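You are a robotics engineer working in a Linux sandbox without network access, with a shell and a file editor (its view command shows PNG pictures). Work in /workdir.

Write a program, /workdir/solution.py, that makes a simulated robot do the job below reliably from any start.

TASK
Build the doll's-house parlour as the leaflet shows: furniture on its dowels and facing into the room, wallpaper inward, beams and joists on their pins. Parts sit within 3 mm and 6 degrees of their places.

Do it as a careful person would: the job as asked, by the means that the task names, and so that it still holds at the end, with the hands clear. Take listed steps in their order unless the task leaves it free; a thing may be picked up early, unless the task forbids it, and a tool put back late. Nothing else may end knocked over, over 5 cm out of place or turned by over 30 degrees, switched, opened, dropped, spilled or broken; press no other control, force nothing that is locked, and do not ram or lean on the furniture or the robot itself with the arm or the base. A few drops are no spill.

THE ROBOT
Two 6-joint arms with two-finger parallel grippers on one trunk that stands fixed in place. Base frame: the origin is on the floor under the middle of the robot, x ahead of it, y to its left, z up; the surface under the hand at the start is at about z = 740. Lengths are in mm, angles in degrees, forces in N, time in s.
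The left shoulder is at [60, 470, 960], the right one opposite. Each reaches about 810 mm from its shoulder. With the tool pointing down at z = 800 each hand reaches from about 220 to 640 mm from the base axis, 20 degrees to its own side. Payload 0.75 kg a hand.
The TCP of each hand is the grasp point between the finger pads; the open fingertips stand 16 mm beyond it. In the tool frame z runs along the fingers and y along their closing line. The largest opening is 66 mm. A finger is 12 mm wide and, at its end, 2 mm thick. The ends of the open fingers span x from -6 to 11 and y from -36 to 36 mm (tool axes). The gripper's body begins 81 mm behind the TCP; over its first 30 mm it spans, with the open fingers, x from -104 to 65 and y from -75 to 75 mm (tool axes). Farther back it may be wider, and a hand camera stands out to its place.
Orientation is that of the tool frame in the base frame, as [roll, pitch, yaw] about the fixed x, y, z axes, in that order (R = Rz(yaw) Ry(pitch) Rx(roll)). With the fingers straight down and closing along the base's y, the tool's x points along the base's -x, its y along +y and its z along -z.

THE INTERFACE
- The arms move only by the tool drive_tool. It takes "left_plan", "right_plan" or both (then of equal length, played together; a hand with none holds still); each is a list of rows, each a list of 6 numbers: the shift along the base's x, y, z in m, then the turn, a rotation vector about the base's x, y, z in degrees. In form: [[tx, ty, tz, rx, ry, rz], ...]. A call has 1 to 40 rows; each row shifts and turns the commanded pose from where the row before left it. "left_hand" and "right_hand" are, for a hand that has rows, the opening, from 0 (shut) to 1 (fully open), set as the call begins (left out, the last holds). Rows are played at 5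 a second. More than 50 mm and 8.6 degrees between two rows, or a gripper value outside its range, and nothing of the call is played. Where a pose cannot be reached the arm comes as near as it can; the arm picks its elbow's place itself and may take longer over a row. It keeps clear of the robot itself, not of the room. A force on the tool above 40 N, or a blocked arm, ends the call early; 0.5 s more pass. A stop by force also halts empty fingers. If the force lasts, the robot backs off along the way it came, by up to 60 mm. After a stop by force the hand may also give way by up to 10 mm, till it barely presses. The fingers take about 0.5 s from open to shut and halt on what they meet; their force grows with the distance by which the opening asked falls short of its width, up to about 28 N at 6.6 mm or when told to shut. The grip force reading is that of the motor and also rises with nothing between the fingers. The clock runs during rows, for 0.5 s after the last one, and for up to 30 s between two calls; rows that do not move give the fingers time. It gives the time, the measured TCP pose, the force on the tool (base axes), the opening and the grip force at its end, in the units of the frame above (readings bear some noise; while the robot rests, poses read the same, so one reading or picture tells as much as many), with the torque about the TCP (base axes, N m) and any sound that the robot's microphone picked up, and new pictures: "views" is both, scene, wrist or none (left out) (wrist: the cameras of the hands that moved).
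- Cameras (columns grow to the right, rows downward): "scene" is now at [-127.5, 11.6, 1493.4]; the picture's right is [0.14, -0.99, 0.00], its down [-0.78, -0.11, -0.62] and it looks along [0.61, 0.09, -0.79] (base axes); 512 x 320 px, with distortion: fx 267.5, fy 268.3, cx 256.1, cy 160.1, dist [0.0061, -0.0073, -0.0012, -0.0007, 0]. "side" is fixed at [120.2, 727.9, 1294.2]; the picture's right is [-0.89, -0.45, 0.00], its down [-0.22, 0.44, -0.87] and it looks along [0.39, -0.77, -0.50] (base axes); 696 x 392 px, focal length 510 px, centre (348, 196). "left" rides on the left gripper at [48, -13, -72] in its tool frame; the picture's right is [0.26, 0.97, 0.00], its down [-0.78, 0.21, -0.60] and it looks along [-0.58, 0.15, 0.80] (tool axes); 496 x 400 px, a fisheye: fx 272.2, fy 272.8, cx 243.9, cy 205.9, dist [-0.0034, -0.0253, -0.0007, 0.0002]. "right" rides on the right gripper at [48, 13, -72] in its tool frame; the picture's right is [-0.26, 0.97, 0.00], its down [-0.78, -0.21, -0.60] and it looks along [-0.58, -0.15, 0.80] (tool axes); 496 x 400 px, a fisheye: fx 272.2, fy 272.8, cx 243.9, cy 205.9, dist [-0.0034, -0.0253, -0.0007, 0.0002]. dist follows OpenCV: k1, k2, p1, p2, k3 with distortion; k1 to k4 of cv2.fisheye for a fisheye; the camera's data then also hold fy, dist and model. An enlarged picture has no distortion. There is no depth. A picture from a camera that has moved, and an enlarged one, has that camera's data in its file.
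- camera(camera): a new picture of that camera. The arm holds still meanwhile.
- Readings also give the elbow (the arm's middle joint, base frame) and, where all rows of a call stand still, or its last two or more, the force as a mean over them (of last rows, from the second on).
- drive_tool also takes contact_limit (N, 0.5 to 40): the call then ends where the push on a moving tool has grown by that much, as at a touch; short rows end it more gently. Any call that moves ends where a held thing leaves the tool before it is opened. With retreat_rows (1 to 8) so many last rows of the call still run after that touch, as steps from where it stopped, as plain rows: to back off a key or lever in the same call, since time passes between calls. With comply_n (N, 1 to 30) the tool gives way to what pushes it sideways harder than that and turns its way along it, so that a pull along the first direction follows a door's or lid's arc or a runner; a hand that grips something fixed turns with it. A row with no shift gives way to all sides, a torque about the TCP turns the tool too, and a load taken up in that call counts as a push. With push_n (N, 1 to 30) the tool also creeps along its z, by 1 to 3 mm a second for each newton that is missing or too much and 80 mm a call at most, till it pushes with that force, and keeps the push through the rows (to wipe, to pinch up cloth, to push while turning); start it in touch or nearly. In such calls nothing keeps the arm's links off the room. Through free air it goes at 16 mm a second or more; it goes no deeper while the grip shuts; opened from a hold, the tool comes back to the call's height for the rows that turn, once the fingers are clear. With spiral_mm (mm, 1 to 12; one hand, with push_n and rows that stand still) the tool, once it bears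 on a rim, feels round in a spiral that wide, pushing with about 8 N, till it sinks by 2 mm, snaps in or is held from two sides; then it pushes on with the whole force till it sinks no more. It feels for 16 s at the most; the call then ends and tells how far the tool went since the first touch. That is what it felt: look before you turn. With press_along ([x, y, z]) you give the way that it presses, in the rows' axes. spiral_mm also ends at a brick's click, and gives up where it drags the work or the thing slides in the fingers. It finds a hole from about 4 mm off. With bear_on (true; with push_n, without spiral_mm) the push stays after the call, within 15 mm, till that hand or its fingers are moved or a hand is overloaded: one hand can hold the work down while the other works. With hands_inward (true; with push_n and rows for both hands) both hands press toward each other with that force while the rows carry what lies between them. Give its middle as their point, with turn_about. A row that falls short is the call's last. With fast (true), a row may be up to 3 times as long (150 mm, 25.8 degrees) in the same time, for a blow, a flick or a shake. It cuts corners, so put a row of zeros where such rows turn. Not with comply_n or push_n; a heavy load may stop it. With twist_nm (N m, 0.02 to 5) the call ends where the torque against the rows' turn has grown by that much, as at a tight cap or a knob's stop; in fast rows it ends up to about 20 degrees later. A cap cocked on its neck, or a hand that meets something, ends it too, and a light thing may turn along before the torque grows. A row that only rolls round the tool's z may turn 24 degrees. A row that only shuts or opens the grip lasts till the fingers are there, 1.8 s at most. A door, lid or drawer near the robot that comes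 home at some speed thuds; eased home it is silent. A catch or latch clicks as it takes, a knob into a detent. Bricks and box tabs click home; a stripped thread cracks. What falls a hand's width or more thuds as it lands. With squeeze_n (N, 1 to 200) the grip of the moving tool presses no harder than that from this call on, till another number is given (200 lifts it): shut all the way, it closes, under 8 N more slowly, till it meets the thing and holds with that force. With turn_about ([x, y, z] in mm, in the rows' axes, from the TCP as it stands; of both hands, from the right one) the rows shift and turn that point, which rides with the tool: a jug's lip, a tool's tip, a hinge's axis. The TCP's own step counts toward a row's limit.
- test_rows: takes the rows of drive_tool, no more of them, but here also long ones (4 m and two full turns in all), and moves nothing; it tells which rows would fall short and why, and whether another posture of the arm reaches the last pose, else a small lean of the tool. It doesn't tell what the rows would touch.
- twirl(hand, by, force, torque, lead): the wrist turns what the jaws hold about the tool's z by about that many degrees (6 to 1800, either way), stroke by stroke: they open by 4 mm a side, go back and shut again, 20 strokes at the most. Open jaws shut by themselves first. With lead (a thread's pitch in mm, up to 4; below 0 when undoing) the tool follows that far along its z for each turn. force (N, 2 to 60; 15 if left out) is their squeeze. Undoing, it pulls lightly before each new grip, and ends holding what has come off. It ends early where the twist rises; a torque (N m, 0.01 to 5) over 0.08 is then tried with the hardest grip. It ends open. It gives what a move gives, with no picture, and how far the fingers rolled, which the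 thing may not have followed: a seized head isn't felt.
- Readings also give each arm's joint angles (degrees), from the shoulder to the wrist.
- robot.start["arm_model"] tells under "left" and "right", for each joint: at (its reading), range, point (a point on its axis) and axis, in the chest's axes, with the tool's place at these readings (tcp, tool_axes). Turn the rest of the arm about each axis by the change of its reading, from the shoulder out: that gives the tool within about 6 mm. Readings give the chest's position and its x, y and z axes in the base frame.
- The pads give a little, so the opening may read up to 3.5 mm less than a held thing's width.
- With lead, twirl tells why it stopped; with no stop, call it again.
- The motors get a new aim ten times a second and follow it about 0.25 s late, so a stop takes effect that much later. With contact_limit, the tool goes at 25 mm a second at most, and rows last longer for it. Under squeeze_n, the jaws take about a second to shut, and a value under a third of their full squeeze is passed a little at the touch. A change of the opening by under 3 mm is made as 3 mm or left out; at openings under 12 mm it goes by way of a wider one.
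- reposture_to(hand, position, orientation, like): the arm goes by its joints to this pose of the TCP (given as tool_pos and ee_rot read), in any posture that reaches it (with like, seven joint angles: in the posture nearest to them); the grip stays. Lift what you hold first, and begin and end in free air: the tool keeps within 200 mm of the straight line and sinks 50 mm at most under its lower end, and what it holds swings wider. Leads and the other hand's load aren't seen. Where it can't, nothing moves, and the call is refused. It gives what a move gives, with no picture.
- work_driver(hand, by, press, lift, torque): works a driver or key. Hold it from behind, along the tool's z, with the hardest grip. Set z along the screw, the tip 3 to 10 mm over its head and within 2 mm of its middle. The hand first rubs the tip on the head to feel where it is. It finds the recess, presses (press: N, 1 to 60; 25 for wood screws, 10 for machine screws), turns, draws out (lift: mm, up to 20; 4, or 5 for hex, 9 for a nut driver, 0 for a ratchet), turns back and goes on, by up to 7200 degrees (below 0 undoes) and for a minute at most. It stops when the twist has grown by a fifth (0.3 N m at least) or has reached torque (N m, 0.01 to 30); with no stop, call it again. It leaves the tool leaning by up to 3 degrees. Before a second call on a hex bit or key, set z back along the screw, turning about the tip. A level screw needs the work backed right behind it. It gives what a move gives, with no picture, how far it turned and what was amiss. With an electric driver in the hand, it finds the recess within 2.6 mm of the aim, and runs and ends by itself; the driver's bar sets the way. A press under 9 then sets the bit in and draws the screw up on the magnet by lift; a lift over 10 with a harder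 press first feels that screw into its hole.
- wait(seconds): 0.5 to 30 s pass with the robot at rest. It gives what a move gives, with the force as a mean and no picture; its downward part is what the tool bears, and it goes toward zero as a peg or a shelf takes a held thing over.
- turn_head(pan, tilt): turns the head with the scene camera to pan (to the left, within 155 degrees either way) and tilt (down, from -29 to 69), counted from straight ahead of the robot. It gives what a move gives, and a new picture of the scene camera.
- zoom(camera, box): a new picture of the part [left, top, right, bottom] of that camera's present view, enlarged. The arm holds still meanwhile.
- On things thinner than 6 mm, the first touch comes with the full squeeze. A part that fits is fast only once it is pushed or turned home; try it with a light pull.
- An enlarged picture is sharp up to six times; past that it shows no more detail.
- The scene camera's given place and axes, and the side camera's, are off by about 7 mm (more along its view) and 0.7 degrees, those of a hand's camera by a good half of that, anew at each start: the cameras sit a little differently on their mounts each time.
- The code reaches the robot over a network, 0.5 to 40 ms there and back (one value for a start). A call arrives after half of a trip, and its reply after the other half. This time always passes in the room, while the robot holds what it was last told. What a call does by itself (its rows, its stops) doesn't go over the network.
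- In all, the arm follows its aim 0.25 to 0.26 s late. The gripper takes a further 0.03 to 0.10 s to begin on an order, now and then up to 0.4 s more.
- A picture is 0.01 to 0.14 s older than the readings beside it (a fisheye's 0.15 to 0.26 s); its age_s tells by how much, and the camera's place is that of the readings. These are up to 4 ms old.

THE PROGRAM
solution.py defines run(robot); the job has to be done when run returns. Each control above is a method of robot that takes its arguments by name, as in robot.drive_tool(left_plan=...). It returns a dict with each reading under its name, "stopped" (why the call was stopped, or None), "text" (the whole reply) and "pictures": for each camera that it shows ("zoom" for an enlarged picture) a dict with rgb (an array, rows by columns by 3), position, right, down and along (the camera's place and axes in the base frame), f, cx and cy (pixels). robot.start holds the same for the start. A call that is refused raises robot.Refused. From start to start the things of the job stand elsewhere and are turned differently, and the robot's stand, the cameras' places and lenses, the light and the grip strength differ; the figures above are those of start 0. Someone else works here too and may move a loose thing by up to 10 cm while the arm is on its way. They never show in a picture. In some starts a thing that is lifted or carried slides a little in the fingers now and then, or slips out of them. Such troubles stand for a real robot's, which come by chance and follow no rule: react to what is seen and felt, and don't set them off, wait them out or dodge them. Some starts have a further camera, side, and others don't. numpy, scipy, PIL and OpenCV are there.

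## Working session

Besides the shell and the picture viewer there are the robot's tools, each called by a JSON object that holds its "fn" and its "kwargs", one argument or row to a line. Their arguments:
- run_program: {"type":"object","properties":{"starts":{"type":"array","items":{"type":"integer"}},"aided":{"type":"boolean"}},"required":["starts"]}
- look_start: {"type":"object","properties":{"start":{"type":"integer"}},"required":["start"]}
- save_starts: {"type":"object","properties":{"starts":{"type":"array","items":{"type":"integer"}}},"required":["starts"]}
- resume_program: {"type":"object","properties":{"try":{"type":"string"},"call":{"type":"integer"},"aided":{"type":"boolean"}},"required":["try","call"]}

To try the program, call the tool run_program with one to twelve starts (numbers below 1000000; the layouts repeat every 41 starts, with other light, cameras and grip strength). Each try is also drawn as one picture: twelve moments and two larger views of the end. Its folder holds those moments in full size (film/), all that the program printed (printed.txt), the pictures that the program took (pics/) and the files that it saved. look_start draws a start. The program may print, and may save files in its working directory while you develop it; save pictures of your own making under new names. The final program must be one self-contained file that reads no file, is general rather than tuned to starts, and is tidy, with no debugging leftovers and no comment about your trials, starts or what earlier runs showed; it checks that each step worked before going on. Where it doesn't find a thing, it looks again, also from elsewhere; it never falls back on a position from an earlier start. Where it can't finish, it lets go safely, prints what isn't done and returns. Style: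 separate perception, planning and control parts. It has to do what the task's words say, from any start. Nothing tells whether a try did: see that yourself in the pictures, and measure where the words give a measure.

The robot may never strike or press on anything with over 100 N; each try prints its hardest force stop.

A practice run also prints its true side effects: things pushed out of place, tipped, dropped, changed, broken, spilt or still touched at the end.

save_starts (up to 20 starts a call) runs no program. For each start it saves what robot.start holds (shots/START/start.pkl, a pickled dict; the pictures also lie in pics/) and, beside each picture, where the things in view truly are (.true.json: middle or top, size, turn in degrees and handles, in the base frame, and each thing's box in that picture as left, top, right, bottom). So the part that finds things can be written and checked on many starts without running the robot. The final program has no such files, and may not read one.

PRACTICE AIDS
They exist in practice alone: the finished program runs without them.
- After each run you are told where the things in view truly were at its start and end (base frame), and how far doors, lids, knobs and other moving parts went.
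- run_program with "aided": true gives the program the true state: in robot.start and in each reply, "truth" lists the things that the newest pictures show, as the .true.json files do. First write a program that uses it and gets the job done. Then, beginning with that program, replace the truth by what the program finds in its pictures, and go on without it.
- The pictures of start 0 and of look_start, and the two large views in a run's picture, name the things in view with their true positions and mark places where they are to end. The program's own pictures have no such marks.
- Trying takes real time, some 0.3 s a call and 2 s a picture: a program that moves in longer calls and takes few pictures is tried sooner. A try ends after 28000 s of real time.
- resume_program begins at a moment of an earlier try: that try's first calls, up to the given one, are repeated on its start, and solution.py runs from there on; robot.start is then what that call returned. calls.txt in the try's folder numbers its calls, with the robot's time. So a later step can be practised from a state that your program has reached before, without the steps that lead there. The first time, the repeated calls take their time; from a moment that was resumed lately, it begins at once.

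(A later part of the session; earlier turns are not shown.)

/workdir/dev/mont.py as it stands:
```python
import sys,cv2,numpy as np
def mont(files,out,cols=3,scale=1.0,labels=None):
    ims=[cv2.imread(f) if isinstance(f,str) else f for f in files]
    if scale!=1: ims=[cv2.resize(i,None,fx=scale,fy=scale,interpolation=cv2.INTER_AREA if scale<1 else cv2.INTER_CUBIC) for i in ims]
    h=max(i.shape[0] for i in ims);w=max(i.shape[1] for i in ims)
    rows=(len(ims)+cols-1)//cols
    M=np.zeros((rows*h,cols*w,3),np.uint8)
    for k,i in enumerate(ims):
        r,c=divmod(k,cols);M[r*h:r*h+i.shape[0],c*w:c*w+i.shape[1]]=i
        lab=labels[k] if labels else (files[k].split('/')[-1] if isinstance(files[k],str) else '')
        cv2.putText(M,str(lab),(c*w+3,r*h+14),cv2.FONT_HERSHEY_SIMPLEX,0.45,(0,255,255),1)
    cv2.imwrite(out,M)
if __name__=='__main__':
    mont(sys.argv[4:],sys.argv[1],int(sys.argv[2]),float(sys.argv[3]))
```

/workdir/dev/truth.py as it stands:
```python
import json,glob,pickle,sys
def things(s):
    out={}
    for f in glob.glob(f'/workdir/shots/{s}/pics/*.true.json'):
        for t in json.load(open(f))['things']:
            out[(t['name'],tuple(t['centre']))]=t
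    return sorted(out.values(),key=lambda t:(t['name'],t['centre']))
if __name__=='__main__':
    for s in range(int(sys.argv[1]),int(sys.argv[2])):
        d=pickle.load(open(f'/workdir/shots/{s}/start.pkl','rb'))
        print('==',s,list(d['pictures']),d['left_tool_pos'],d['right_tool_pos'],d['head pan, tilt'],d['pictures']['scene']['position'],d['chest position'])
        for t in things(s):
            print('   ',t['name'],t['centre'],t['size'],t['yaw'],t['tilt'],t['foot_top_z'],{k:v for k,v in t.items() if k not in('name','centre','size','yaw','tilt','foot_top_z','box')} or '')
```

```bash
cd /workdir; cat src/15_arm.py src/20_vision.py
```

```text
# The arms. Joint angles q hold six values; all of these functions take stacks of them too.

SIDES = {"left": 1, "right": -1}
SHOULDER = np.array([60.0, 470.0, 960.0])
LINKS = np.array([(0, 0, 0), (59.5, 0, 300), (0, 0, 300), (0, 0, 0), (0, 0, 0), (0, 0, 199.8)])
UPPER_ARM, ELBOW_KINK = np.hypot(59.5, 300), np.degrees(np.arctan2(59.5, 300))
JOINT_LOW, JOINT_HIGH = np.array([-60, -40, 17, -165, 14, -168]), np.array([90, 66, 160, 165, 120, 168])


def spin(axis, angle):
    """Rotation matrices about the coordinate axis of that index."""
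    angle = np.radians(angle)
    R = np.zeros(np.shape(angle) + (3, 3))
    a, b = (axis + 1) % 3, (axis + 2) % 3
    R[..., axis, axis] = 1
    R[..., a, a] = R[..., b, b] = np.cos(angle)
    R[..., b, a], R[..., a, b] = np.sin(angle), -np.sin(angle)
    return R


def link_poses(side, q):
    """Pose of each link at its far end, in the base frame; the last one is the tool's."""
    q = np.asarray(q, float)
    poses = np.tile(np.eye(4), q.shape + (1, 1))
    R, p = np.eye(3), SHOULDER * (1, side, 1)
    for j, axis in enumerate((2, 1, 1, 2, 1, 2)):
        R = R @ spin(axis, q[..., j] * (-side if axis == 2 else 1))
        p = p + R @ LINKS[j]
        poses[..., j, :3, :3], poses[..., j, :3, 3] = R, p
    return poses


def forward(side, q):
    return link_poses(side, q)[..., 5, :, :]


def joint_axes(side, links):
    return np.array([-side * T[:3, 2] if j in (0, 3, 5) else T[:3, 1] for j, T in enumerate(links)])


def joint_motions(side, q, pivot):
    """The twist about pivot that one degree of each joint makes, as columns."""
    links = link_poses(side, q)
    axes, points = joint_axes(side, links), links[[0, 0, 1, 2, 3, 4], :3, 3]
    return np.c_[np.radians(np.cross(axes, pivot - points)), axes].T


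def gravity_levers(side, q):
    """For each joint, the torque of a unit weight at unit distance along upper arm, forearm and hand."""
    links = link_poses(side, q)
    along = np.array([unit(links[1, :3, :3] @ LINKS[1]), links[2, :3, 2], links[5, :3, 2]])
    return joint_axes(side, links) @ np.cross(Z, along).T * (np.arange(6)[:, None] <= (1, 2, 4))


def backward(side, T):
    """Joint angles, with the elbow up, for tool poses; beyond reach the elbow comes out straight."""
    wrist = T[..., :3, 3] - LINKS[5, 2] * T[..., :3, 2] - SHOULDER * (1, side, 1)
    heading = np.degrees(np.arctan2(wrist[..., 1], wrist[..., 0]))
    bend = np.arccos(np.clip(((wrist ** 2).sum(-1) - UPPER_ARM ** 2 - 300 ** 2) / (600 * UPPER_ARM), -1, 1))
    shoulder = np.degrees(np.arctan2(np.hypot(wrist[..., 0], wrist[..., 1]), wrist[..., 2])
                          - np.arctan2(300 * np.sin(bend), UPPER_ARM + 300 * np.cos(bend))) - ELBOW_KINK
    elbow = np.degrees(bend) + ELBOW_KINK
    M = np.swapaxes(spin(2, heading) @ spin(1, shoulder + elbow), -1, -2) @ T[..., :3, :3]
    hand = np.degrees([np.arctan2(M[..., 1, 2], M[..., 0, 2]), np.arccos(np.clip(M[..., 2, 2], -1, 1)),
                       np.arctan2(M[..., 2, 1], -M[..., 2, 0])])
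    return np.stack([-side * heading, shoulder, elbow, -side * hand[0], hand[1], -side * hand[2]], -1)


def within_limits(q, margin=0.0):
    return ((q > JOINT_LOW + margin) & (q < JOINT_HIGH - margin)).all(-1)


def brick(xs, ys, zs):
    return slab(zs[0], xs, ys) + slab(zs[1], xs, ys)


def hand_pieces(side, opening):
    """Corners of the convex pieces of a hand, in the tool frame; the two finger ends come first."""
    tip = slab(16, (-1.5, 9.5), (0, 2)) + slab(-34, (-19, 19), (3, 23.5))
    root = brick((-27, 30), (4, 28), (-34, -78))
    fingers = [(np.array(piece) + (0, opening / 2, 0)) * (1, s, 1) for piece in (tip, root) for s in (-1, 1)]
    return np.array(fingers + [brick((-22, 30), both(77), (-77, -108)), brick((-120, -22), both(25), (-84, -140)),
                               brick((30, 65), both(13) - 13 * side, (-69, -105)),
                               brick((-42, 32), both(32), (-108, -225))], float)


FOREARM = np.array([brick(both(28), both(32), (25, -320))], float)
UPPER_LINK = np.array([slab(20, both(30), both(35)) + slab(-300, both(30) - 59.5, both(35))], float)


def arm_mask(pieces):
    return Shape([Solid(corners, RUBBER, 0) for corners in pieces])


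PALM_MASKS = {side: arm_mask(hand_pieces(side, 0)[4:]) for side in (-1, 1)}
LINK_MASKS = {1: arm_mask(UPPER_LINK), 2: arm_mask(FOREARM)}


# ======================================================================================
# Perception: pictures, and fitting models to their edges
# ======================================================================================

class View:
    """One picture with its lens, and the camera's pose."""

    def __init__(self, picture):
        axes = np.array([picture["right"], picture["down"], picture["along"]], float).T
        u, _, v = np.linalg.svd(axes)
        self.read_pose = pose(picture["position"], u @ v)
        self.pose = self.read_pose.copy()
        self.focal = np.array([picture["f"], picture.get("fy", picture["f"])], float)
        self.centre = np.array([picture["cx"], picture["cy"]], float)
        self.lens = np.array(picture.get("dist", np.zeros(5)), float)
        self.fisheye = picture.get("model") == "fisheye"
        self.rgb = np.asarray(picture["rgb"], np.float32)
        self.size = np.array(self.rgb.shape[1::-1])

    def _bend(self, xy):
        """Lens distortion of ideal picture coordinates."""
        k, r2 = self.lens, (xy ** 2).sum(-1, keepdims=True)
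        if self.fisheye:
            return xy * (1 + r2 * (k[0] + r2 * (k[1] + r2 * (k[2] + r2 * k[3]))))
        slant = k[[3, 2]]
        return (xy * (1 + r2 * (k[0] + r2 * (k[1] + r2 * k[4])))
                + 2 * xy * (xy @ slant)[..., None] + r2 * slant)

    def project(self, points):
        """Pixels of points; those behind the camera come out far outside the picture."""
        p = (np.asarray(points, float) - self.pose[:3, 3]) @ self.pose[:3, :3]
        r = np.hypot(p[..., :1], p[..., 1:2]) + 1e-9
        angle = np.arctan2(r, p[..., 2:])
        limit = 1.3 if self.fisheye or not self.lens.any() else 0.95
        xy = p[..., :2] / r * (angle if self.fisheye else np.tan(np.minimum(angle, limit)))
        return np.where(angle < limit, self._bend(xy) * self.focal + self.centre, -1e4)

    def rays(self, pixels):
        seen = (np.asarray(pixels, float) - self.centre) / self.focal
        xy = seen.copy()
        for _ in range(8 if self.lens.any() else 0):
            xy += seen - self._bend(xy)
        if self.fisheye:
            angle = np.linalg.norm(xy, axis=-1, keepdims=True) + 1e-9
            local = np.concatenate([xy / angle * np.sin(angle), np.cos(angle)], -1)
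        else:
            local = unit(np.concatenate([xy, np.ones_like(xy[..., :1])], -1))
        return local @ self.pose[:3, :3].T

    def inside(self, pixels, margin=4):
        ok = ((pixels > margin) & (pixels < self.size - 1 - margin)).all(-1)
        if self.fisheye:
            ok &= np.linalg.norm((pixels - self.centre) / self.focal, axis=-1) < 0.98
        return ok

    def sample(self, pixels, image=None):
        pixels = pixels.astype(np.float32)
        return cv2.remap(self.rgb if image is None else image, pixels[..., 0], pixels[..., 1],
                         cv2.INTER_LINEAR, borderMode=cv2.BORDER_REPLICATE)


class Hits:
    """What rays from one point meet first among some bodies."""

    def __init__(self, bodies, origin, rays):
        count = len(rays)
        nearness, self.trust = np.zeros(count), np.ones(count)
        self.body, self.face = np.full(count, -1), np.full(count, -1)
        self.normal, self.albedo = np.zeros((count, 3)), np.full((count, 3), np.nan)
        for index, body in enumerate(bodies):
            shape, R = body.shape, body.pose[:3, :3]
            towards = body.middle - origin
            reach = towards @ towards - shape.radius ** 2
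            chosen = np.flatnonzero(rays @ towards > np.sqrt(reach)) if reach > 0 else np.arange(count)
            if not len(chosen):
                continue
            near, face = shape.cast((origin - body.pose[:3, 3]) @ R, rays[chosen] @ R)
            first = near > nearness[chosen]
            chosen, face = chosen[first], face[first]
            nearness[chosen], self.body[chosen], self.face[chosen] = near[first], index, face
            self.normal[chosen] = shape.planes[face, :3] @ R.T
            self.albedo[chosen], self.trust[chosen] = shape.colours[face], shape.trust[face]
        self.distance = 1 / np.maximum(nearness, 1e-6)
        self.colour = self.albedo * (0.7 + 0.3 * self.normal[:, 2:])


def tone(rgb):
    """Brightness and two hue values, in which exposure, colour cast and shade are offsets."""
    mix = np.array([[0.35, 0.45, 0.2], [1, -1, 0], [0.5, 0.5, -1]], np.float32)
    return np.log(np.maximum(rgb, 0) + 12) @ mix.T


class Outline:
    """Points on the visible edges of some bodies, with how each edge should look in a view."""

    def __init__(self, view, bodies, others=(), spacing=4.0, most=1200):
        self.view, eye = view, view.pose[:3, 3]
        found = [self._candidates(index, body, spacing) for index, body in enumerate(bodies)]
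        points, tangents, owner, trust, is_line, source = (np.concatenate(c) for c in zip(*found))
        pixels = view.project(points)
        keep = np.flatnonzero(view.inside(pixels))
        keep = keep[np.unique(np.linspace(0, len(keep) - 1, min(len(keep), 3 * most)).astype(int))]
        points, tangents, pixels, is_line = points[keep], tangents[keep], pixels[keep], is_line[keep]
        along = unit(view.project(points + 0.05 * tangents) - pixels)
        across = along[:, ::-1] * (1, -1)
        offsets = np.array([-2.6, -0.5, 0.5, 2.6])
        rays = view.rays(pixels + offsets[:, None, None] * across)
        hits = Hits(list(bodies) + list(others), eye, rays.reshape(-1, 3))
        colour, normal = hits.colour.reshape(4, -1, 3), hits.normal.reshape(4, -1, 3)
        distance = np.linalg.norm(points - eye, axis=1)
        nearest = hits.distance.reshape(4, -1)
        slack = 1 + 4 * distance / view.focal[0]
        own = (hits.body.reshape(4, -1) == owner[keep]) & (np.abs(nearest - distance) < 3 * slack)
        visible = own[1:3].any(0) & (nearest[1:3].min(0) > distance - 3 * slack)
        blocked = (hits.trust.reshape(4, -1) == 0).any(0)
        tones = tone(colour)
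        step = tones[2] - tones[1]
        unknown = np.isnan(step).any(1)
        differs = (unknown | (np.abs(step).max(1) > 0.06) | ((normal[1] * normal[2]).sum(1) < 0.6)
                   | (np.abs(nearest[1] - nearest[2]) > 6 * slack))
        change = np.nan_to_num(np.abs(tones[[0, 3]] - tones[[1, 2]])).max((0, 2))
        crowded = change > 0.08 + 0.25 * np.nan_to_num(np.abs(step).max(1))
        good = np.flatnonzero(visible & ~blocked & np.where(is_line, ~differs & ~crowded, differs))
        good = good[np.unique(np.linspace(0, len(good) - 1, min(len(good), most)).astype(int))]
        self.points, self.pixels, self.across = points[good], pixels[good], across[good]
        self.step, self.is_line, self.distance = step[good], is_line[good], distance[good]
        self.owner, self.source = owner[keep][good], source[keep][good]
        self.trust = trust[keep][good] * np.where(crowded[good], 0.35, 1)
        sheet = np.cross(rays[1], tangents)[good]
        self.gradient = sheet / ((sheet * (rays[2] - rays[1])[good]).sum(1) * self.distance + 1e-12)[:, None]

    def _candidates(self, index, body, spacing):
        shape, view = body.shape, self.view
        eye = apply(inverse(body.pose), view.pose[:3, 3])
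        facing = shape.planes[:, :3] @ eye + shape.planes[:, 3] > 0
        a, b = facing[shape.edges[:, 2]], facing[shape.edges[:, 3]]
        trust = shape.trust[shape.edges[:, 2]]
        chosen = np.flatnonzero(((a != b) | (a & shape.creased)) & (trust > 0))
        ends = np.vstack([shape.points[shape.edges[chosen, :2]], shape.lines])
        trust = np.r_[trust[chosen], np.full(len(shape.lines), 0.6)]
        name = np.r_[chosen, -1 - np.arange(len(shape.lines))]
        run = ends[:, 1] - ends[:, 0]
        sweep = np.arccos(np.clip((unit(ends[:, 0] - eye) * unit(ends[:, 1] - eye)).sum(1), -1, 1))
        count = np.floor(sweep * view.focal[0] / spacing + name * 0.618 % 1).astype(int)
        edge = np.repeat(np.arange(len(ends)), count)
        share = (np.arange(len(edge)) - np.repeat(np.cumsum(count) - count, count) + 0.5) / count[edge]
        return (apply(body.pose, ends[edge, 0] + share[:, None] * run[edge]),
                unit(run[edge]) @ body.pose[:3, :3].T, np.full(len(edge), index), trust[edge],
                name[edge] < 0, np.c_[name[edge], share])

    def __len__(self):
        return len(self.points)

    def search(self, reach):
        """Score, for each point, the places across its edge where the picture may show that edge."""
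        self.offsets = np.arange(-reach - 3, reach + 3.1, 0.5)
        grid = self.pixels[:, None] + self.offsets[:, None] * self.across[:, None]
        along = self.across[:, None, ::-1] * (1, -1)
        rgb = sum(self.view.sample(grid + k * along) for k in (-1.3, 0, 1.3)) / 3
        tones = tone(gaussian_filter1d(rgb, 1.0, axis=1))
        before, after = np.roll(tones, 4, 1), np.roll(tones, -4, 1)
        jump, expected = after - before, self.step[:, None]
        size = np.linalg.norm(jump * (1, 1.5, 1), axis=2)
        spread = (0.4, 0.1, 0.14) + 0.35 * np.abs(expected) + 0.06 * np.abs(expected[..., :1])
        misfit = np.nan_to_num((((jump - 0.85 * expected) / spread) ** 2).sum(2), nan=1.5)
        score = size ** 2 / (size ** 2 + 0.012) * np.exp(-0.35 * misfit)
        slope = np.linalg.norm(gaussian_filter1d(rgb, 1.3, axis=1, order=1), axis=2)
        if self.is_line.any():
            light = rgb[self.is_line].sum(2)
            slope[self.is_line] = -gaussian_filter1d(light - light.mean(1, keepdims=True), 2.6, axis=1,
                                                     order=2, truncate=6)
            ridge = np.maximum(tones - np.maximum(np.roll(tones, 6, 1), np.roll(tones, -6, 1)), 0)
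            ridge = ridge[self.is_line, :, 0]
            score[self.is_line] = ridge ** 2 / (ridge ** 2 + 0.0015)
        left, right = np.roll(slope, 1, 1), np.roll(slope, -1, 1)
        peak = (slope > left) & (slope >= right) & (np.abs(self.offsets) <= reach)
        self.score = np.where(peak & self.view.inside(grid, 1), score, 0)
        self.place = self.offsets + 0.25 * (left - right) / np.minimum(left + right - 2 * slope, -1e-6)
        return self

    def jacobian(self, pivot):
        """Pixels that each point moves across its edge per mm and per degree about pivot."""
        return np.c_[self.gradient, np.radians(np.cross(self.points - pivot, self.gradient))]

    def match(self, predicted, width):
        """For each point: where its edge lies, near the predicted offset, and how surely."""
        weight = self.score * np.exp(-0.5 * ((self.place - predicted[:, None]) / width) ** 2)
        weight = weight ** 2
        total = weight.sum(1)
        return (weight * self.place).sum(1) / (total + 1e-12), total / (total + 0.06)

    def support(self, predicted, width):
        """How well the picture backs each row of predicted offsets."""
        blurred = maximum_filter1d(self.score, 2 * int(width) + 1, axis=1)
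        blurred = gaussian_filter1d(blurred, max(width, 0.8), axis=1)
        blurred[:, [0, -1]] = 0
        index = np.clip(np.rint((predicted - self.offsets[0]) * 2), 0, len(self.offsets) - 1).astype(int)
        return blurred[np.arange(len(self)), index] @ self.trust


class Fit:
    """A rigid motion about a pivot that brings model edges onto picture edges."""

    def __init__(self, outlines, pivot, prior, offset, widths, start=None):
        self.twist = np.zeros(6) if start is None else start
        J = np.vstack([o.jacobian(pivot) for o in outlines])
        trust = np.concatenate([o.trust for o in outlines])
        cuts = np.cumsum([len(o) for o in outlines])[:-1]
        for width in widths:
            matches = [o.match(p, width) for o, p in zip(outlines, np.split(J @ self.twist, cuts))]
            place, sure = (np.concatenate(c) for c in zip(*matches))
            weight = sure * trust / (1.5 * width ** 2)
            self.information = J.T @ (J * weight[:, None])
            self.twist = np.linalg.solve(self.information + prior, J.T @ (weight * place) - prior @ offset)
        self.covariance = np.linalg.inv(self.information + prior)
        self.residual, self.sure = place - J @ self.twist, sure
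        self.count = float(sure @ trust)
        self.share = self.count / max(trust.sum(), 1e-6)
        self.pivot, self.motion = pivot, motion(self.twist, pivot)


def align(outline_of, move, pivot, covariance, rounds=4):
    """Fit edges, given the covariance of the motion about pivot that may be needed.

    outline_of(spacing) gives the present outlines and move(M) shifts the model by M.
    Returns the last Fit, or None where too little of the model is in view.
    """
    prior, total, fit = np.linalg.inv(covariance), np.eye(4), None
    doubt, random = covariance, np.random.default_rng(0)
    for _ in range(rounds):
        outlines = [o for o in outline_of() if len(o) >= 8]
        if not outlines:
            return None
        jacobians = [o.jacobian(pivot) for o in outlines]
        J = np.vstack(jacobians)
        spread = np.percentile(np.sqrt(((J @ doubt) * J).sum(1)), 80)
        reach = int(np.clip(2.6 * spread + 2, 4, 48))
        for o in outlines:
            o.search(reach)
        offset = twist_of(total, pivot)
        starts, width = [np.zeros(6)], max(spread, 1.0)
        if spread > 1.5:
            starts, width = _likely_twists(outlines, jacobians, doubt, spread, random), 1.5 + spread / 12
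        fits = [Fit(outlines, pivot, prior, offset, np.geomspace(width * 1.3, 0.7, 6), s) for s in starts]
        fit = max(fits, key=lambda f: f.count - 0.5 * (offset + f.twist) @ prior @ (offset + f.twist))
        move(fit.motion)
        total = fit.motion @ total
        travel = np.percentile(np.abs(J @ fit.twist), 90)
        if travel < 0.7 and spread < 3:
            break
        doubt = doubt * min(1.0, (0.5 + 0.2 * travel) / max(spread, 1e-6)) ** 2
    fit.total = total
    return fit


def _likely_twists(outlines, jacobians, covariance, spread, random):
    """Search the motions that the covariance allows; returns the few best that differ."""
    root, J = np.linalg.cholesky(covariance), np.vstack(jacobians)
    units = random.normal(size=(int(np.clip(250 * spread, 500, 4000)), 6)) * 1.15
    units[0] = 0
    best = units[:1]
    for share, width in ((0.3, 0.3), (0.12, 0.18), (0.05, 0.08), (0, 0.05)):
        twists = units @ root.T
        value = sum(o.support((twists @ j.T).astype(np.float32), max(1.0, width * spread * 2))
                    for o, j in zip(outlines, jacobians)) - (units ** 2).sum(1)
        best = units[np.argsort(-value)[:40]]
        units = np.vstack([best, np.repeat(best, 15, 0) + share * random.normal(size=(600, 6))])
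    kept = []
    for twist in best @ root.T:
        if all(np.std(J @ (twist - other)) > 1.5 for other in kept):
            kept.append(twist)
    return kept[:4]


def spread_of(shift, angle):
    """Covariance of a motion from the deviations of its shifts and turns."""
    return np.diag(np.r_[np.broadcast_to(shift, 3), np.broadcast_to(angle, 3)].astype(float) ** 2)


def locate_camera(view, landmarks, others, covariance, carried=()):
    """Correct view.pose, and the bodies carried with the camera, by bodies whose poses are known."""
    def move(M):
        for thing in (view, *carried):
            thing.pose = inverse(M) @ thing.pose

    return align(lambda: [Outline(view, landmarks, [*others, *carried])], move, view.pose[:3, 3].copy(), covariance)


def locate_body(views, body, others, covariance, pivot=None):
    """Correct body.pose by views whose poses are known."""
    def move(M):
        body.pose = M @ body.pose

    return align(lambda: [Outline(v, [body], others, 3.0, 500) for v in views], move,
                 body.middle if pivot is None else pivot, covariance)
```

```bash
cd /workdir; cat src/22_reckon.py src/24_kit.py src/30_paths.py
```

```text
class Reckoning:
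    """Where the kit and the hands truly are, given what the motors read.

    A Kalman filter learns the kit's place and each arm's errors (of its joints' zeros, gears
    and sag, and of its links) from what the hand cameras see. It also follows a remainder that
    holds only near the present posture.
    """

    ARM = np.r_[[1.6] * 6, [0.5] * 12, [0.3] * 6, [0.06] * 3, [0.12] * 3, [1.0] * 8, [0.5] * 3]
    FLEETING = np.r_[24:30, 38:41]

    def __init__(self, kit):
        self.first_kit, self.last = kit, {}
        self.covariance = np.diag(np.r_[12, 12, 12, 0.8, self.ARM, self.ARM] ** 2)
        self.state = np.zeros(len(self.covariance))

    @property
    def kit(self):
        return pose(self.first_kit[:3, 3] + self.state[:3], turn(self.state[3] * Z) @ self.first_kit[:3, :3])

    def _slots(self, side):
        return 4 + np.arange(len(self.ARM)) + (side < 0) * len(self.ARM)

    @staticmethod
    def _features(side, q):
        links, angle = link_poses(side, q), np.radians(q - (30, 35, 75, 0, 60, 0))
        sag = gravity_levers(side, q) @ (1.0, 0.55, 0.4)
        bend = np.hstack([np.diag(f) for f in (np.ones(6), np.sin(angle), np.cos(angle) - 1, sag, np.ones(6))])
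        return bend, np.c_[np.eye(3), links[1, :3, 2], links[2, :3, 2], links[5, :3, :3], np.eye(3)]

    def errors(self, side, q):
        """What has to be added to the joint angles, and then to the tool's position."""
        bend, shift = self._features(side, q)
        state = self.state[self._slots(side)]
        return bend @ state[:30], shift @ state[30:]

    def tool(self, side, q):
        """The tool's pose in the kit frame at these readings."""
        bend, shift = self.errors(side, q)
        return inverse(self.kit) @ shifted(forward(side, q + bend), shift)

    def readings(self, side, tool):
        """The readings at which the tool has this pose in the kit frame."""
        goal = self.kit @ tool
        q = backward(side, goal)
        for _ in range(3):
            bend, shift = self.errors(side, q)
            q = backward(side, shifted(goal, -shift)) - bend
        return q

    def arrive(self, side, q):
        kept = np.exp(-np.linalg.norm(q - self.last.get(side, q)) / 40)
        self.last[side], slots = q, self._slots(side)[self.FLEETING]
        self.state[slots] *= kept
        self.covariance[slots] *= kept
        self.covariance[:, slots] *= kept
        self.covariance[slots, slots] += (1 - kept ** 2) * self.ARM[self.FLEETING] ** 2

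    def _sensitivity(self, side, q, pivot):
        bend, shift = self._features(side, q)
        kit, H = self.kit, np.zeros((6, len(self.state)))
        H[:3, :3], H[:, 3] = -np.eye(3), -np.r_[np.radians(np.cross(Z, apply(kit, pivot) - kit[:3, 3])), Z]
        H[:, self._slots(side)] = np.c_[joint_motions(side, q + self.errors(side, q)[0], apply(kit, pivot)) @ bend,
                                        np.vstack([shift, 0 * shift])]
        return np.kron(np.eye(2), kit[:3, :3].T) @ H

    def doubt(self, side, q, pivot):
        """Covariance of the hand's pose, as a motion about pivot."""
        H = self._sensitivity(side, q, pivot)
        return H @ self.covariance @ H.T + spread_of(0.25, 0.07)

    def learn(self, side, q, pivot, twist, information):
        """Take in that the hand was seen to lie off by twist."""
        prior = self.doubt(side, q, pivot)
        gain = self.covariance @ self._sensitivity(side, q, pivot).T @ np.linalg.inv(prior)
        self.state += gain @ twist
        self.covariance -= gain @ (prior - np.linalg.inv(np.linalg.inv(prior) + information)) @ gain.T


def find_kit(view):
    """The kit's pose in the frame of view.pose, from a picture of the whole bench; None if it isn't there."""
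    cell = 6.0
    xs, ys = np.meshgrid(np.arange(-100, 1200, cell), np.arange(-900, 900, cell), indexing="ij")
    pixels = view.project(np.dstack([xs, ys, np.full_like(xs, 755)]))
    hues = np.ascontiguousarray(tone(view.sample(pixels))[..., 1:], np.float32)
    us, vs = np.meshgrid(np.arange(-432, 433, cell), np.arange(-432, 433, cell), indexing="ij")
    eye = np.array([0, 0, 5000.0])
    plan = Hits(FIXTURES, eye, unit(np.dstack([us, vs, 0 * us]).reshape(-1, 3) - eye))
    pattern = np.nan_to_num(tone(plan.colour)[:, 1:]).reshape(us.shape + (2,)).astype(np.float32)
    region = ((us > MAT_X[0] - 30) & (us < MAT_X[1] + 30) & (np.abs(vs) < MAT_Y[1] + 30)).astype(np.float32)
    pattern = (pattern - pattern[region > 0].mean(0)) * region[..., None]
    best, middle = (0, None), (len(us) - 1) / 2
    for yaw in range(-90, 91, 5):
        turned = cv2.warpAffine(pattern, cv2.getRotationMatrix2D((middle, middle), yaw, 1), us.shape)
        _, score, _, (column, row) = cv2.minMaxLoc(cv2.matchTemplate(hues, turned, cv2.TM_CCORR))
        if score > best[0]:
            best = score, upright(xs[row, 0] + middle * cell, ys[0, column] + middle * cell, 750, yaw)
    if best[1] is None:
        return None
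    read = view.pose
    view.pose = inverse(best[1]) @ read

    def move(M):
        view.pose = inverse(M) @ view.pose

    fit = align(lambda: [Outline(view, FIXTURES)], move, np.zeros(3), spread_of(9, (0.7, 0.7, 2)), rounds=6)
    if fit is None or fit.share < 0.4:
        return None
    level = turn(yaw_of(read @ inverse(view.pose)) * Z)
    return pose(read[:3, 3] - level @ view.pose[:3, 3], level)


# ======================================================================================
# Planning: clearance and paths
# ======================================================================================

def blocks_of(shape):
    """Corners of boxes round the solids of a shape, leaving out what is only paint."""
    spans = [np.c_[s.points.min(0), s.points.max(0)] for s in shape.solids]
    return np.array([brick(*span) for span in spans if np.ptp(span, axis=1).min() > 0.6], float)


BLOCKS = {id(shape): blocks_of(shape) for shape in list(SHAPES.values()) + [f.shape for f in FIXTURES]}
SURROUNDINGS = [(np.array([brick((0, 60), both(300), (0, 330))], float), pose((155, 0, BENCH_TOP), turn(24 * Y))),
                (np.array([brick((60, 340), (440, 660), (BENCH_TOP, 50)),
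                           brick((140, 340), (-640, -460), (BENCH_TOP, 35))], float), np.eye(4))]


class Obstacles:
    """Boxes to keep clear of, from a list of (corners of pieces, pose)."""

    def __init__(self, groups):
        low = np.vstack([corners.min(1) for corners, _ in groups])
        high = np.vstack([corners.max(1) for corners, _ in groups])
        poses = np.array([T for corners, T in groups for _ in corners])
        self.half, self.axes = (high - low) / 2, poses[:, :3, :3]
        self.centre = np.einsum("kij,kj->ki", self.axes, (low + high) / 2) + poses[:, :3, 3]
        self.extent = np.einsum("kij,kj->ki", np.abs(self.axes), self.half)

    def clearance(self, pieces, poses, cap):
        """For each pose, the least gap (at most cap) between the pieces and the boxes."""
        corners = np.einsum("nij,mcj->nmci", poses[:, :3, :3], pieces, optimize=True) + poses[:, None, None, :3, 3]
        low, high = corners.min(2), corners.max(2)
        near = np.flatnonzero(((self.centre + self.extent > low.min((0, 1)) - cap)
                               & (self.centre - self.extent < high.max((0, 1)) + cap)).all(1))
        apart = np.maximum(np.abs((low + high)[:, :, None] / 2 - self.centre[near])
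                           - (high - low)[:, :, None] / 2 - self.extent[near], 0)
        n, m, k = np.nonzero((apart ** 2).sum(-1) < cap ** 2)
        least, k = np.full(len(poses), float(cap)), near[k]
        if len(n):
            c = ((corners[n, m] - self.centre[k, None]) @ self.axes[k]).astype(np.float32)
            edges = c[:, [2, 1, 4, 5, 6, 7]] - c[:, [0, 0, 0, 1, 2, 3]]
            faces = np.cross(edges[:, [0, 0, 0, 1, 1]], edges[:, [1, 2, 5, 2, 5]])
            own = np.eye(3, dtype=np.float32)
            axes = np.concatenate([faces, np.broadcast_to(own, (len(c), 3, 3)),
                                   np.cross(edges[:, :, None], own).reshape(-1, 18, 3)], 1)
            length = np.linalg.norm(axes, axis=2)
            shadow = c @ axes.transpose(0, 2, 1)
            gaps = np.maximum(shadow.min(1), -shadow.max(1)) - (np.abs(axes) @ self.half[k, :, None])[..., 0]
            np.minimum.at(least, n, np.where(length > 1e-3, gaps / (length + 1e-9), -np.inf).max(1))
        return least


class Space:
    """The room that one arm has, with what it carries. Its joint angles are the true ones."""

    def __init__(self, side, kit, bend, obstacles, opening, load=None):
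        self.side, self.kit, self.bend, self.obstacles = side, kit, bend, obstacles
        self.pieces = hand_pieces(side, opening)
        if load is not None:
            self.pieces = np.vstack([self.pieces, load])

    def joints(self, tools):
        return backward(self.side, self.kit @ tools)

    def tools(self, q):
        return inverse(self.kit) @ forward(self.side, q)

    def reaches(self, q, margin=0.0):
        return within_limits(q - self.bend, margin) & (q[..., 2] > JOINT_LOW[2] - 2 + margin)

    def clearance(self, q, cap=40):
        links = inverse(self.kit) @ link_poses(self.side, np.atleast_2d(q))
        return np.minimum(self.obstacles.clearance(self.pieces, links[:, 5], cap),
                          self.obstacles.clearance(FOREARM, links[:, 2], cap))

    def strides(self, q):
        """How far the hand's quickest corner goes between postures."""
        tools = forward(self.side, q)
        corners = np.einsum("nij,cj->nci", tools[:, :3, :3], self.pieces[:, [0, 3, 5, 6]].reshape(-1, 3))
        return np.linalg.norm(np.diff(corners + tools[:, None, :3, 3], axis=0), axis=2).max(1)

    def line(self, a, b, step=10):
        """Postures from a to b, straight in the joints."""
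        length = self.strides(np.linspace(a, b, 5)).sum()
        return np.linspace(a, b, int(length / step) + 2)

    def straight(self, a, b, step=5):
        """Postures that take the tool straight from pose a to pose b."""
        count = int(np.linalg.norm(gap(a, b) * (1, 1, 1, 2, 2, 2)) / step) + 2
        return self.joints(np.array([blend(a, b, share) for share in np.linspace(0, 1, count)]))

    def _ways_out(self, q):
        """Short ways from a posture into freer air: up, back along the fingers, or some of each."""
        tool, ways = self.tools(q), [q[None]]
        inward = unit((apply(inverse(self.kit), SHOULDER * (1, self.side, 1)) - tool[:3, 3]) * (1, 1, 0))
        for rise, back in ((50, 0), (110, 0), (170, 0), (40, 50), (110, 60), (0, 60)):
            for pull in (0, 15, 40, 80):
                way = self.straight(tool, shifted(tool, rise * Z - back * tool[:3, 2] + pull * inward), 12)
                if self.reaches(way[2:]).all() and np.abs(np.diff(way, axis=0)).max() < 15:
                    ways.append(way)
                    break
        return ways

    def route(self, start, goal, margin=12):
        """A clear way between two postures and its clearances, or None."""
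        ends = np.minimum(self.clearance(np.array([start, goal])), margin)

        def weigh(way, slack):
            clear, strides = self.clearance(way), self.strides(way) if len(way) > 1 else np.zeros(0)
            run = np.r_[0, np.cumsum(strides)]
            needed = np.minimum(np.minimum(slack[0] - 1.5 + 0.1 * run, slack[1] - 1.5 + 0.1 * run[::-1]), margin)
            return way, clear, (strides / pace_for(clear[1:])).sum() if (clear >= needed).all() else np.inf

        direct = weigh(self.line(start, goal), ends)
        if direct[2] < 1.3 * self.strides(direct[0]).sum() / pace_for(40) + 6:
            return direct[:2]
        outs, ins = ([w for w in (weigh(way, (end, 99)) for way in self._ways_out(q)) if w[2] < np.inf]
                     for q, end in zip((start, goal), ends))
        pairs = sorted(itertools.product(outs, ins), key=lambda p: p[0][2] + p[1][2] - 0.4 * (p[0][1][-1] + p[1][1][-1]))
        options, random = [direct], np.random.default_rng(1)
        for attempt in range(60 if pairs else 0):
            a, b = pairs[attempt % min(len(pairs), 10)]
            stops = [a[0][-1], b[0][-1]]
            if attempt >= 6:
                via = np.mean(stops, 0) + (0, -18, 0, 0, 0, 0) + random.normal(size=6) * (8, 10, 10, 20, 15, 30)
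                stops.insert(1, np.clip(via, JOINT_LOW + 8, JOINT_HIGH - 8))
            middle = weigh(np.vstack([self.line(p, q)[1:] for p, q in zip(stops, stops[1:])]),
                           (min(a[1][-1], margin), min(b[1][-1], margin)))
            options.append((np.vstack([a[0], middle[0], b[0][-2::-1]]), np.r_[a[1], middle[1], b[1][-2::-1]],
                            a[2] + middle[2] + b[2]))
            best = min(options, key=lambda option: option[2])
            if best[2] < np.inf and attempt >= 2:
                return best[:2]
        return direct[:2] if direct[2] < np.inf else None


def pace_for(clearance):
    """Millimetres a row at which the soft arm still keeps to its path closely enough."""
    return np.clip(1.3 * np.asarray(clearance, float), 6, 52)
```

```bash
cd /workdir; cat src/40_hand.py dev/x1.py dev/lib.py
```

```text
# ======================================================================================
# Control: one arm
# ======================================================================================

class Trouble(Exception):
    """A step did not go as planned."""


class Hand:
    """Drives one arm, making up for its joints' sag and friction."""

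    def __init__(self, link, name):
        self.link, self.name, self.side = link, name, SIDES[name]
        self.command, self.held, self.grip, self.mount = None, None, None, None
        self.slack = np.zeros((6, 2))
        self.slack_doubt = np.tile(np.diag([0.15, 0.07]) ** 2, (6, 1, 1))
        self.read(link.robot.start)

    def read(self, reply):
        """Take the joint angles, refined by the finer reading of the tool's pose."""
        q = np.delete(np.array(reply[self.name + "_joint angles"], float), 2)
        self.read_tool = pose(reply[self.name + "_tool_pos"], Rotation.from_euler(
            "xyz", reply[self.name + "_ee_rot"], degrees=True).as_matrix())
        weight = np.array([12, 12, 12, 20, 20, 20])
        J = joint_motions(self.side, q, self.read_tool[:3, 3]) * weight[:, None]
        miss = gap(forward(self.side, q), self.read_tool) * weight
        self.q = q + np.linalg.solve(J.T @ J + 20 ** 2 * np.eye(6), J.T @ miss)
        self.opening = float(reply[self.name + "_opening"])
        self.force = np.array(reply[self.name + "_contact_force"], float)

    def _lead(self, q, heading):
        """How far the command has to lie beyond each joint to keep it moving that way (0: to rest)."""
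        levers = gravity_levers(self.side, q)
        sag = levers @ (1.0, 0.55, 0.2) + levers[:, 2] * (0, 0, 0, 0.3, 0.1, 0)
        friction = np.array([0.34, 0.05 + 0.57 * abs(sag[1]), 0.33, 0.13, 0.13, 0.28])
        return -sag + heading * (friction + self.slack[:, 1])

    def _learn(self, miss, heading, travel):
        """Update the estimates of the command and of the friction by how far a move fell short."""
        self.slack_doubt[:, 0, 0] += (0.002 * min(travel, 60)) ** 2 + 0.02 ** 2
        self.slack_doubt[:, 1, 1] += (0.0006 * min(travel, 60)) ** 2
        h = np.c_[np.ones(6), heading] * np.abs(heading)[:, None]
        ph = np.einsum("jab,jb->ja", self.slack_doubt, h)
        gain = ph / ((ph * h).sum(1) + 0.08 ** 2)[:, None]
        self.slack_doubt -= gain[:, :, None] * ph[:, None]
        self.slack[:, 1] = np.clip(self.slack[:, 1] + gain[:, 1] * miss, -0.12, 0.3)
        self.command = forward(self.side, backward(self.side, self.command) - gain[:, 0] * miss)

    def _lose_track(self):
        self.command = forward(self.side, self.q + self._lead(self.q, 0))
        self.slack_doubt[:, 0, 0] += 0.5 ** 2

    def swing_to(self, q):
        """Go by the joints, through free air, to a known command."""
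        goal = forward(self.side, q + self._lead(q, 0))
        self.link.call("reposture_to", hand=self.name, position=goal[:3, 3].tolist(), like=np.insert(q, 2, 0).tolist(),
                       orientation=Rotation.from_matrix(goal[:3, :3]).as_euler("xyz", degrees=True).tolist())
        self.command = goal

    def follow(self, postures, free=True, settle=2, opening=None, look=False, **options):
        """Play postures (as readings), one a row. Free says that nothing is expected to touch."""
        if self.command is None:
            self._lose_track()
        postures = np.reshape(postures, (-1, 6))
        commands, heading, anchor, start = [], np.zeros(6), self.q.copy(), self.q.copy()
        for index, q in enumerate(postures):
            ahead = postures[min(index + 2, len(postures) - 1)] - anchor
            heading = np.where(np.abs(ahead) > (0.02, 0.04, 0.04, 0.05, 0.05, 0.1), np.sign(ahead), heading)
            heading = np.where(np.abs(q - anchor) > 0.1, np.sign(q - anchor), heading)
            anchor = np.where(heading * (q - anchor) > 0, q, anchor)
            commands.append(q + self._lead(q, heading))
        if commands:
            commands += [commands[-1]] * settle + [postures[-1] + self._lead(postures[-1], 0)]
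        rows = []
        for goal in [forward(self.side, c) for c in commands] or [self.command] * settle:
            step = gap(self.command, goal)
            count = int(max(np.linalg.norm(step[:3]) / 49, np.linalg.norm(step[3:]) / 8.5)) + 1
            rows += [(step / count * (0.001, 0.001, 0.001, 1, 1, 1)).tolist()] * count
            self.command = goal
        if opening is not None:
            options[self.name + "_hand"] = float(np.clip(opening / FULL_OPENING, 0, 1))
        for chunk in np.array_split(np.arange(len(rows)), (len(rows) + 39) // 40):
            views = "wrist" if look and chunk[-1] == len(rows) - 1 else "none"
            reply = self.link.call("drive_tool", views=views, **{self.name + "_plan": [rows[k] for k in chunk]}, **options)
            if reply["stopped"] or "out of reach" in reply["text"]:
                self._lose_track()
                raise Trouble(f"the {self.name} arm stopped: {reply['stopped'] or 'out of reach'}")
        if free and commands:
            self._learn((postures[-1] - self.q) * (np.abs(self.q - start) > 0.04), heading, np.linalg.norm(self.q - start))
        return reply


class Link:
    """The robot, and the latest of its readings."""

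    def __init__(self, robot):
        self.robot, self.listeners = robot, []

    def call(self, control, **arguments):
        try:
            reply = getattr(self.robot, control)(**arguments)
        except self.robot.Refused as refusal:
            raise Trouble(f"{control} was refused: {refusal}") from None
        if "left_tool_pos" in reply:
            for listener in self.listeners:
                listener(reply)
        return reply

# ---------------- experiment ----------------
import pickle,time
np.set_printoptions(precision=2,suppress=True,linewidth=170)
def pointing(az,tilt,roll=0): return turn(az*Z)@turn(-tilt*Y)@np.diag([-1.,1,-1])@turn(roll*Z)
def run(robot):
    link=Link(robot);hands=[Hand(link,n) for n in SIDES];LOG=[]
    for h in hands: link.listeners.append(h.read)
    for h in hands: h.swing_to(backward(h.side,pose((330,480*h.side,1040),pointing(0,0))))
    r=link.call('turn_head',pan=0,tilt=46);v=View(r['pictures']['scene']);K=find_kit(v);print(K[:3,3],yaw_of(K))
    LOG.append(('scene',r));rk=Reckoning(K)
    link.listeners.append(lambda r:[rk.arrive(h.side,h.q) for h in hands])
    ob=Obstacles([(BLOCKS[id(f.shape)],f.pose) for f in FIXTURES]+SURROUNDINGS+[(np.array([brick((-190,130),(150,400),(0,140)),brick((-190,130),(-500,0),(0,90))],float),np.eye(4))])
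    def look(h,r):
        v=View(r['pictures'][h.name])
        if h.mount is None: h.mount=inverse(h.read_tool)@v.read_pose
        T=rk.tool(h.side,h.q);v.pose=T@h.mount;pv=v.pose[:3,3].copy();before=v.pose
        car=[Body('f',FINGER_MASKS[s],T@pose((0,s*h.opening/2,0))) for s in(-1,1)]
        t=time.time();f=locate_camera(v,FIXTURES,[],rk.doubt(h.side,h.q,pv)+spread_of(.1,.01),car)
        print(' look',gap(before,v.pose),round(f.share,2),round(f.count),round(time.time()-t,2))
        rk.learn(h.side,h.q,pv,gap(before,v.pose),f.information/8)
        LOG.append(('look',r,h.name,v.pose))
    def go(h,T,**kw):
        sp=Space(h.side,rk.kit,0,ob,66);a=sp.joints(rk.tool(h.side,h.q));b=sp.joints(T);t=time.time()
        way,clear=sp.route(a,b);rows=np.r_[0,np.cumsum(sp.strides(way)/pace_for(clear[1:]))]
        at=np.linspace(0,rows[-1],int(rows[-1])+2)[1:]
        qs=np.array([np.interp(at,rows,c) for c in way.T]).T
        print('route',len(qs),round(time.time()-t,2),b.round(),end=' ')
        r=h.follow([rk.readings(h.side,x) for x in sp.tools(qs)],**kw);print(gap(T,rk.tool(h.side,h.q)));return r
    rng=np.random.default_rng(0)
    for h in hands:
        s=h.side
        look(h,go(h,pose((-110,90*s,240),pointing(-35*s,10)),look=True))
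        T=pose((-70,60*s,130),pointing(-20*s,25))
        look(h,go(h,T,look=True))
        for op in(45,25,10,0): look(h,h.follow([],opening=op,settle=3,look=True))
        h.follow([],opening=66)
        for T in[pose((-60,100*s,170),pointing(0,20)),pose((20,70*s,140),pointing(0,55)),pose((20,120*s,200),pointing(-90*s,60))]:
            if not within_limits(backward(s,rk.kit@T),2): print('skip');continue
            look(h,go(h,T,look=True))
            for k in range(8):
                G=shifted(T,rng.normal(size=3)*(1.5,1.5,0)-Z*2*k) if k else T
                e0=gap(G,rk.tool(s,h.q));h.follow(rk.readings(s,G));e1=gap(G,rk.tool(s,h.q));h.follow(rk.readings(s,G));e2=gap(G,rk.tool(s,h.q))
                print('   ',e0[:3].round(1),e1.round(1),e2.round(1))
            print(h.slack[:,1])
        go(h,inverse(rk.kit)@pose((330,480*s,1040),pointing(0,0)))
    pickle.dump(LOG,open('log.pkl','wb'))
import sys,glob,pickle,time,os,json
sys.path.insert(0,'/workdir/dev')
for _f in sorted(glob.glob('/workdir/src/*.py')): exec(compile(open(_f).read(),_f,'exec'))
from mont import mont
from truth import things
np.set_printoptions(precision=2,suppress=True,linewidth=170)
def origin(s):
    w=[t for t in things(s) if 'post' in t['name']]
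    return pose((w[0]['centre'][0]+145,w[0]['centre'][1]-194,750))
def start(s): return pickle.load(open(f'/workdir/shots/{s}/start.pkl','rb'))
def draw(view,outs,scale=2):
    im=cv2.resize(view.rgb[...,::-1].clip(0,255).astype(np.uint8),None,fx=scale,fy=scale,interpolation=cv2.INTER_CUBIC)
    for o in outs:
        if not len(o): continue
        o.search(4);pl,su=o.match(np.zeros(len(o)),0.8)
        for q,s in zip(o.pixels,su):
            cv2.circle(im,tuple(np.rint(((q+.5)*scale-.5)*4).astype(int)),3,(0,255,0) if s>0.5 else (0,0,255),-1,cv2.LINE_AA,2)
    return im
gam=lambda im:(255*(im/255.)**0.6).astype(np.uint8)
```

View /workdir/start0/pics/000_scene.png

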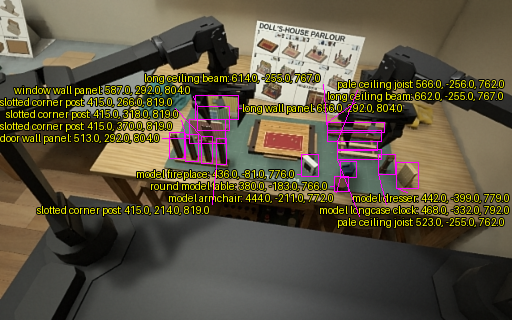

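```bash
cd /workdir; ls runs/011_start0 runs/011_start0/pics v | head -120; cat dev/mont.py dev/truth.py; cat dev/f4.py | head -80
```

```text
runs/011_start0:
calls.txt
film
film.png
log.pkl
pics
printed.txt
solution.py

runs/011_start0/pics:
000_left.json
000_left.png
000_right.json
000_right.png
000_scene.json
000_scene.png
000_side.json
000_side.png
003_scene.json
003_scene.png
004_left.json
004_left.png
005_left.json
005_left.png
007_left.json
007_left.png
008_left.json
008_left.png
009_left.json
009_left.png
010_left.json
010_left.png
013_left.json
013_left.png
034_left.json
034_left.png
056_left.json
056_left.png
080_right.json
080_right.png
081_right.json
081_right.png
083_right.json
083_right.png
084_right.json
084_right.png
085_right.json
085_right.png
086_right.json
086_right.png
089_right.json
089_right.png
109_right.json
109_right.png
129_right.json
129_right.png

v:
m.png
m2.png
import sys,cv2,numpy as np
def mont(files,out,cols=3,scale=1.0,labels=None):
    ims=[cv2.imread(f) if isinstance(f,str) else f for f in files]
    if scale!=1: ims=[cv2.resize(i,None,fx=scale,fy=scale,interpolation=cv2.INTER_AREA if scale<1 else cv2.INTER_CUBIC) for i in ims]
    h=max(i.shape[0] for i in ims);w=max(i.shape[1] for i in ims)
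    rows=(len(ims)+cols-1)//cols
    M=np.zeros((rows*h,cols*w,3),np.uint8)
    for k,i in enumerate(ims):
        r,c=divmod(k,cols);M[r*h:r*h+i.shape[0],c*w:c*w+i.shape[1]]=i
        lab=labels[k] if labels else (files[k].split('/')[-1] if isinstance(files[k],str) else '')
        cv2.putText(M,str(lab),(c*w+3,r*h+14),cv2.FONT_HERSHEY_SIMPLEX,0.45,(0,255,255),1)
    cv2.imwrite(out,M)
if __name__=='__main__':
    mont(sys.argv[4:],sys.argv[1],int(sys.argv[2]),float(sys.argv[3]))
import json,glob,pickle,sys
def things(s):
    out={}
    for f in glob.glob(f'/workdir/shots/{s}/pics/*.true.json'):
        for t in json.load(open(f))['things']:
            out[(t['name'],tuple(t['centre']))]=t
    return sorted(out.values(),key=lambda t:(t['name'],t['centre']))
if __name__=='__main__':
    for s in range(int(sys.argv[1]),int(sys.argv[2])):
        d=pickle.load(open(f'/workdir/shots/{s}/start.pkl','rb'))
        print('==',s,list(d['pictures']),d['left_tool_pos'],d['right_tool_pos'],d['head pan, tilt'],d['pictures']['scene']['position'],d['chest position'])
        for t in things(s):
            print('   ',t['name'],t['centre'],t['size'],t['yaw'],t['tilt'],t['foot_top_z'],{k:v for k,v in t.items() if k not in('name','centre','size','yaw','tilt','foot_top_z','box')} or '')
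from ba import *
import pickle
FK=['fx0','fx1','fy0','fy1','gx0','gx1','gy0','gy1']
groups=[]
def mk(p,d,h):
    v=View(p);v.pose=inverse(toolpose(d,h))@v.read_pose;v.op=d[h+'_opening'];v.pic=p;return v
R7=pics(load(7))
groups.append(([mk(p,d,'left') for t,k,p,d in R7[:10]],4,.4));groups.append(([mk(p,d,'right') for t,k,p,d in R7[10:20]],4,.4))
R8=pics(load(8))
for i in(0,2,3,5): groups.append(([mk(R8[i][2],R8[i][3],'left')],8,2.5))
for s in range(1,30):
    d=pickle.load(open(f'../shots/{s}/start.pkl','rb'))
    for h in('left','right'): groups.append(([mk(d['pictures'][h],d,h)],4,.4))
def fingers(v,S): return [Body('f',S[s],pose((0,s*v.op/2,0))) for s in(-1,1)]
tot=[np.eye(4) for g in groups]
for it,w in enumerate((0,2,1.5,1,1,0,1,.8,.8)):
    D={s:derivs(lambda p:m_finger(p,s),FK) for s in(-1,1)};S={s:D[s][0] for s in D}
    if w==0:
        for gi,(vs,a,b) in enumerate(groups):
            def move(M):
                for v in vs: v.pose=inverse(M)@v.pose
                tot[gi]=inverse(M)@tot[gi]
            k=1 if it==0 else .3
            f=align(lambda:[Outline(v,fingers(v,S)) for v in vs],move,vs[0].pose[:3,3].copy() if b<1 else np.zeros(3),spread_of(a*k,b*k))
        continue
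    n=8+6*len(groups);Hm=np.zeros((n,n));g=np.zeros(n);T=[]
    for gi,(vs,a,b) in enumerate(groups):
        piv=vs[0].pose[:3,3].copy() if b<1 else np.zeros(3);ii=np.r_[np.arange(8),8+6*gi+np.arange(6)]
        for v in vs:
            B=fingers(v,S);o=Outline(v,B,(),3);o.search(int(3*w+3));pl,su=o.match(np.zeros(len(o)),w)
            J=np.zeros((len(o),14));J[:,8:]=-o.jacobian(piv)
            for j,s in enumerate((-1,1)):
                m=o.owner==j;e=o.source[m,0].astype(int);t=o.source[m,1:]
                for k,(dp,_) in D[s][1].items(): J[m,FK.index(k)]=((dp[S[s].edges[e,0]]*(1-t)+dp[S[s].edges[e,1]]*t)*o.gradient[m]).sum(1)
            W=su*o.trust/w**2*np.where(o.points[:,2]>-28,1,0)*np.where(np.isnan(o.step[:,0]),1,.2)
            Hm[np.ix_(ii,ii)]+=J.T@(J*W[:,None]);g[ii]+=J.T@(W*pl);T.append((su.sum(),len(o),(su*pl**2).sum()))
        pr=1/np.array([a]*3+[b]*3,float)**2;Hm[ii[8:],ii[8:]]+=pr;g[ii[8:]]-=pr*twist_of(tot[gi],apply(inverse(tot[gi]),piv))
    x=np.linalg.solve(Hm+1e-2*np.eye(n),g)
    for i,k in enumerate(FK): P[k]+=x[i]
    for gi,(vs,a,b) in enumerate(groups):
        M=motion(x[8+6*gi:14+6*gi],vs[0].pose[:3,3].copy() if b<1 else np.zeros(3));tot[gi]=M@tot[gi]
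        for v in vs: v.pose=M@v.pose
    t=np.sum(T,0);print('share %.3f rms %.3f'%(t[0]/t[1],np.sqrt(t[2]/t[0])),{k:round(P[k],2) for k in FK})
E_=np.array([twist_of(tot[gi],apply(inverse(tot[gi]),g[0][0].pose[:3,3])) for gi,g in enumerate(groups)])
print(E_[:6]);print('left',E_[6::2].mean(0),E_[6::2].std(0));print('right',E_[7::2].mean(0),E_[7::2].std(0))
saveP()
S={s:m_finger(P,s) for s in(-1,1)}
vs=[groups[0][0][1],groups[0][0][5],groups[1][0][1],groups[0][0][7],groups[3][0][0],groups[4][0][0]]
mont([gam(draw(v,[Outline(v,fingers(v,S),(),5)],1)) for v in vs],'/workdir/v/m.png',3)
```

```bash
cd /workdir; python dev/mont.py v/m.png 3 1 runs/011_start0/pics/00{5,7,8,9}_left.png runs/011_start0/pics/010_left.png runs/011_start0/pics/034_left.png
```

```text
(no output)
```

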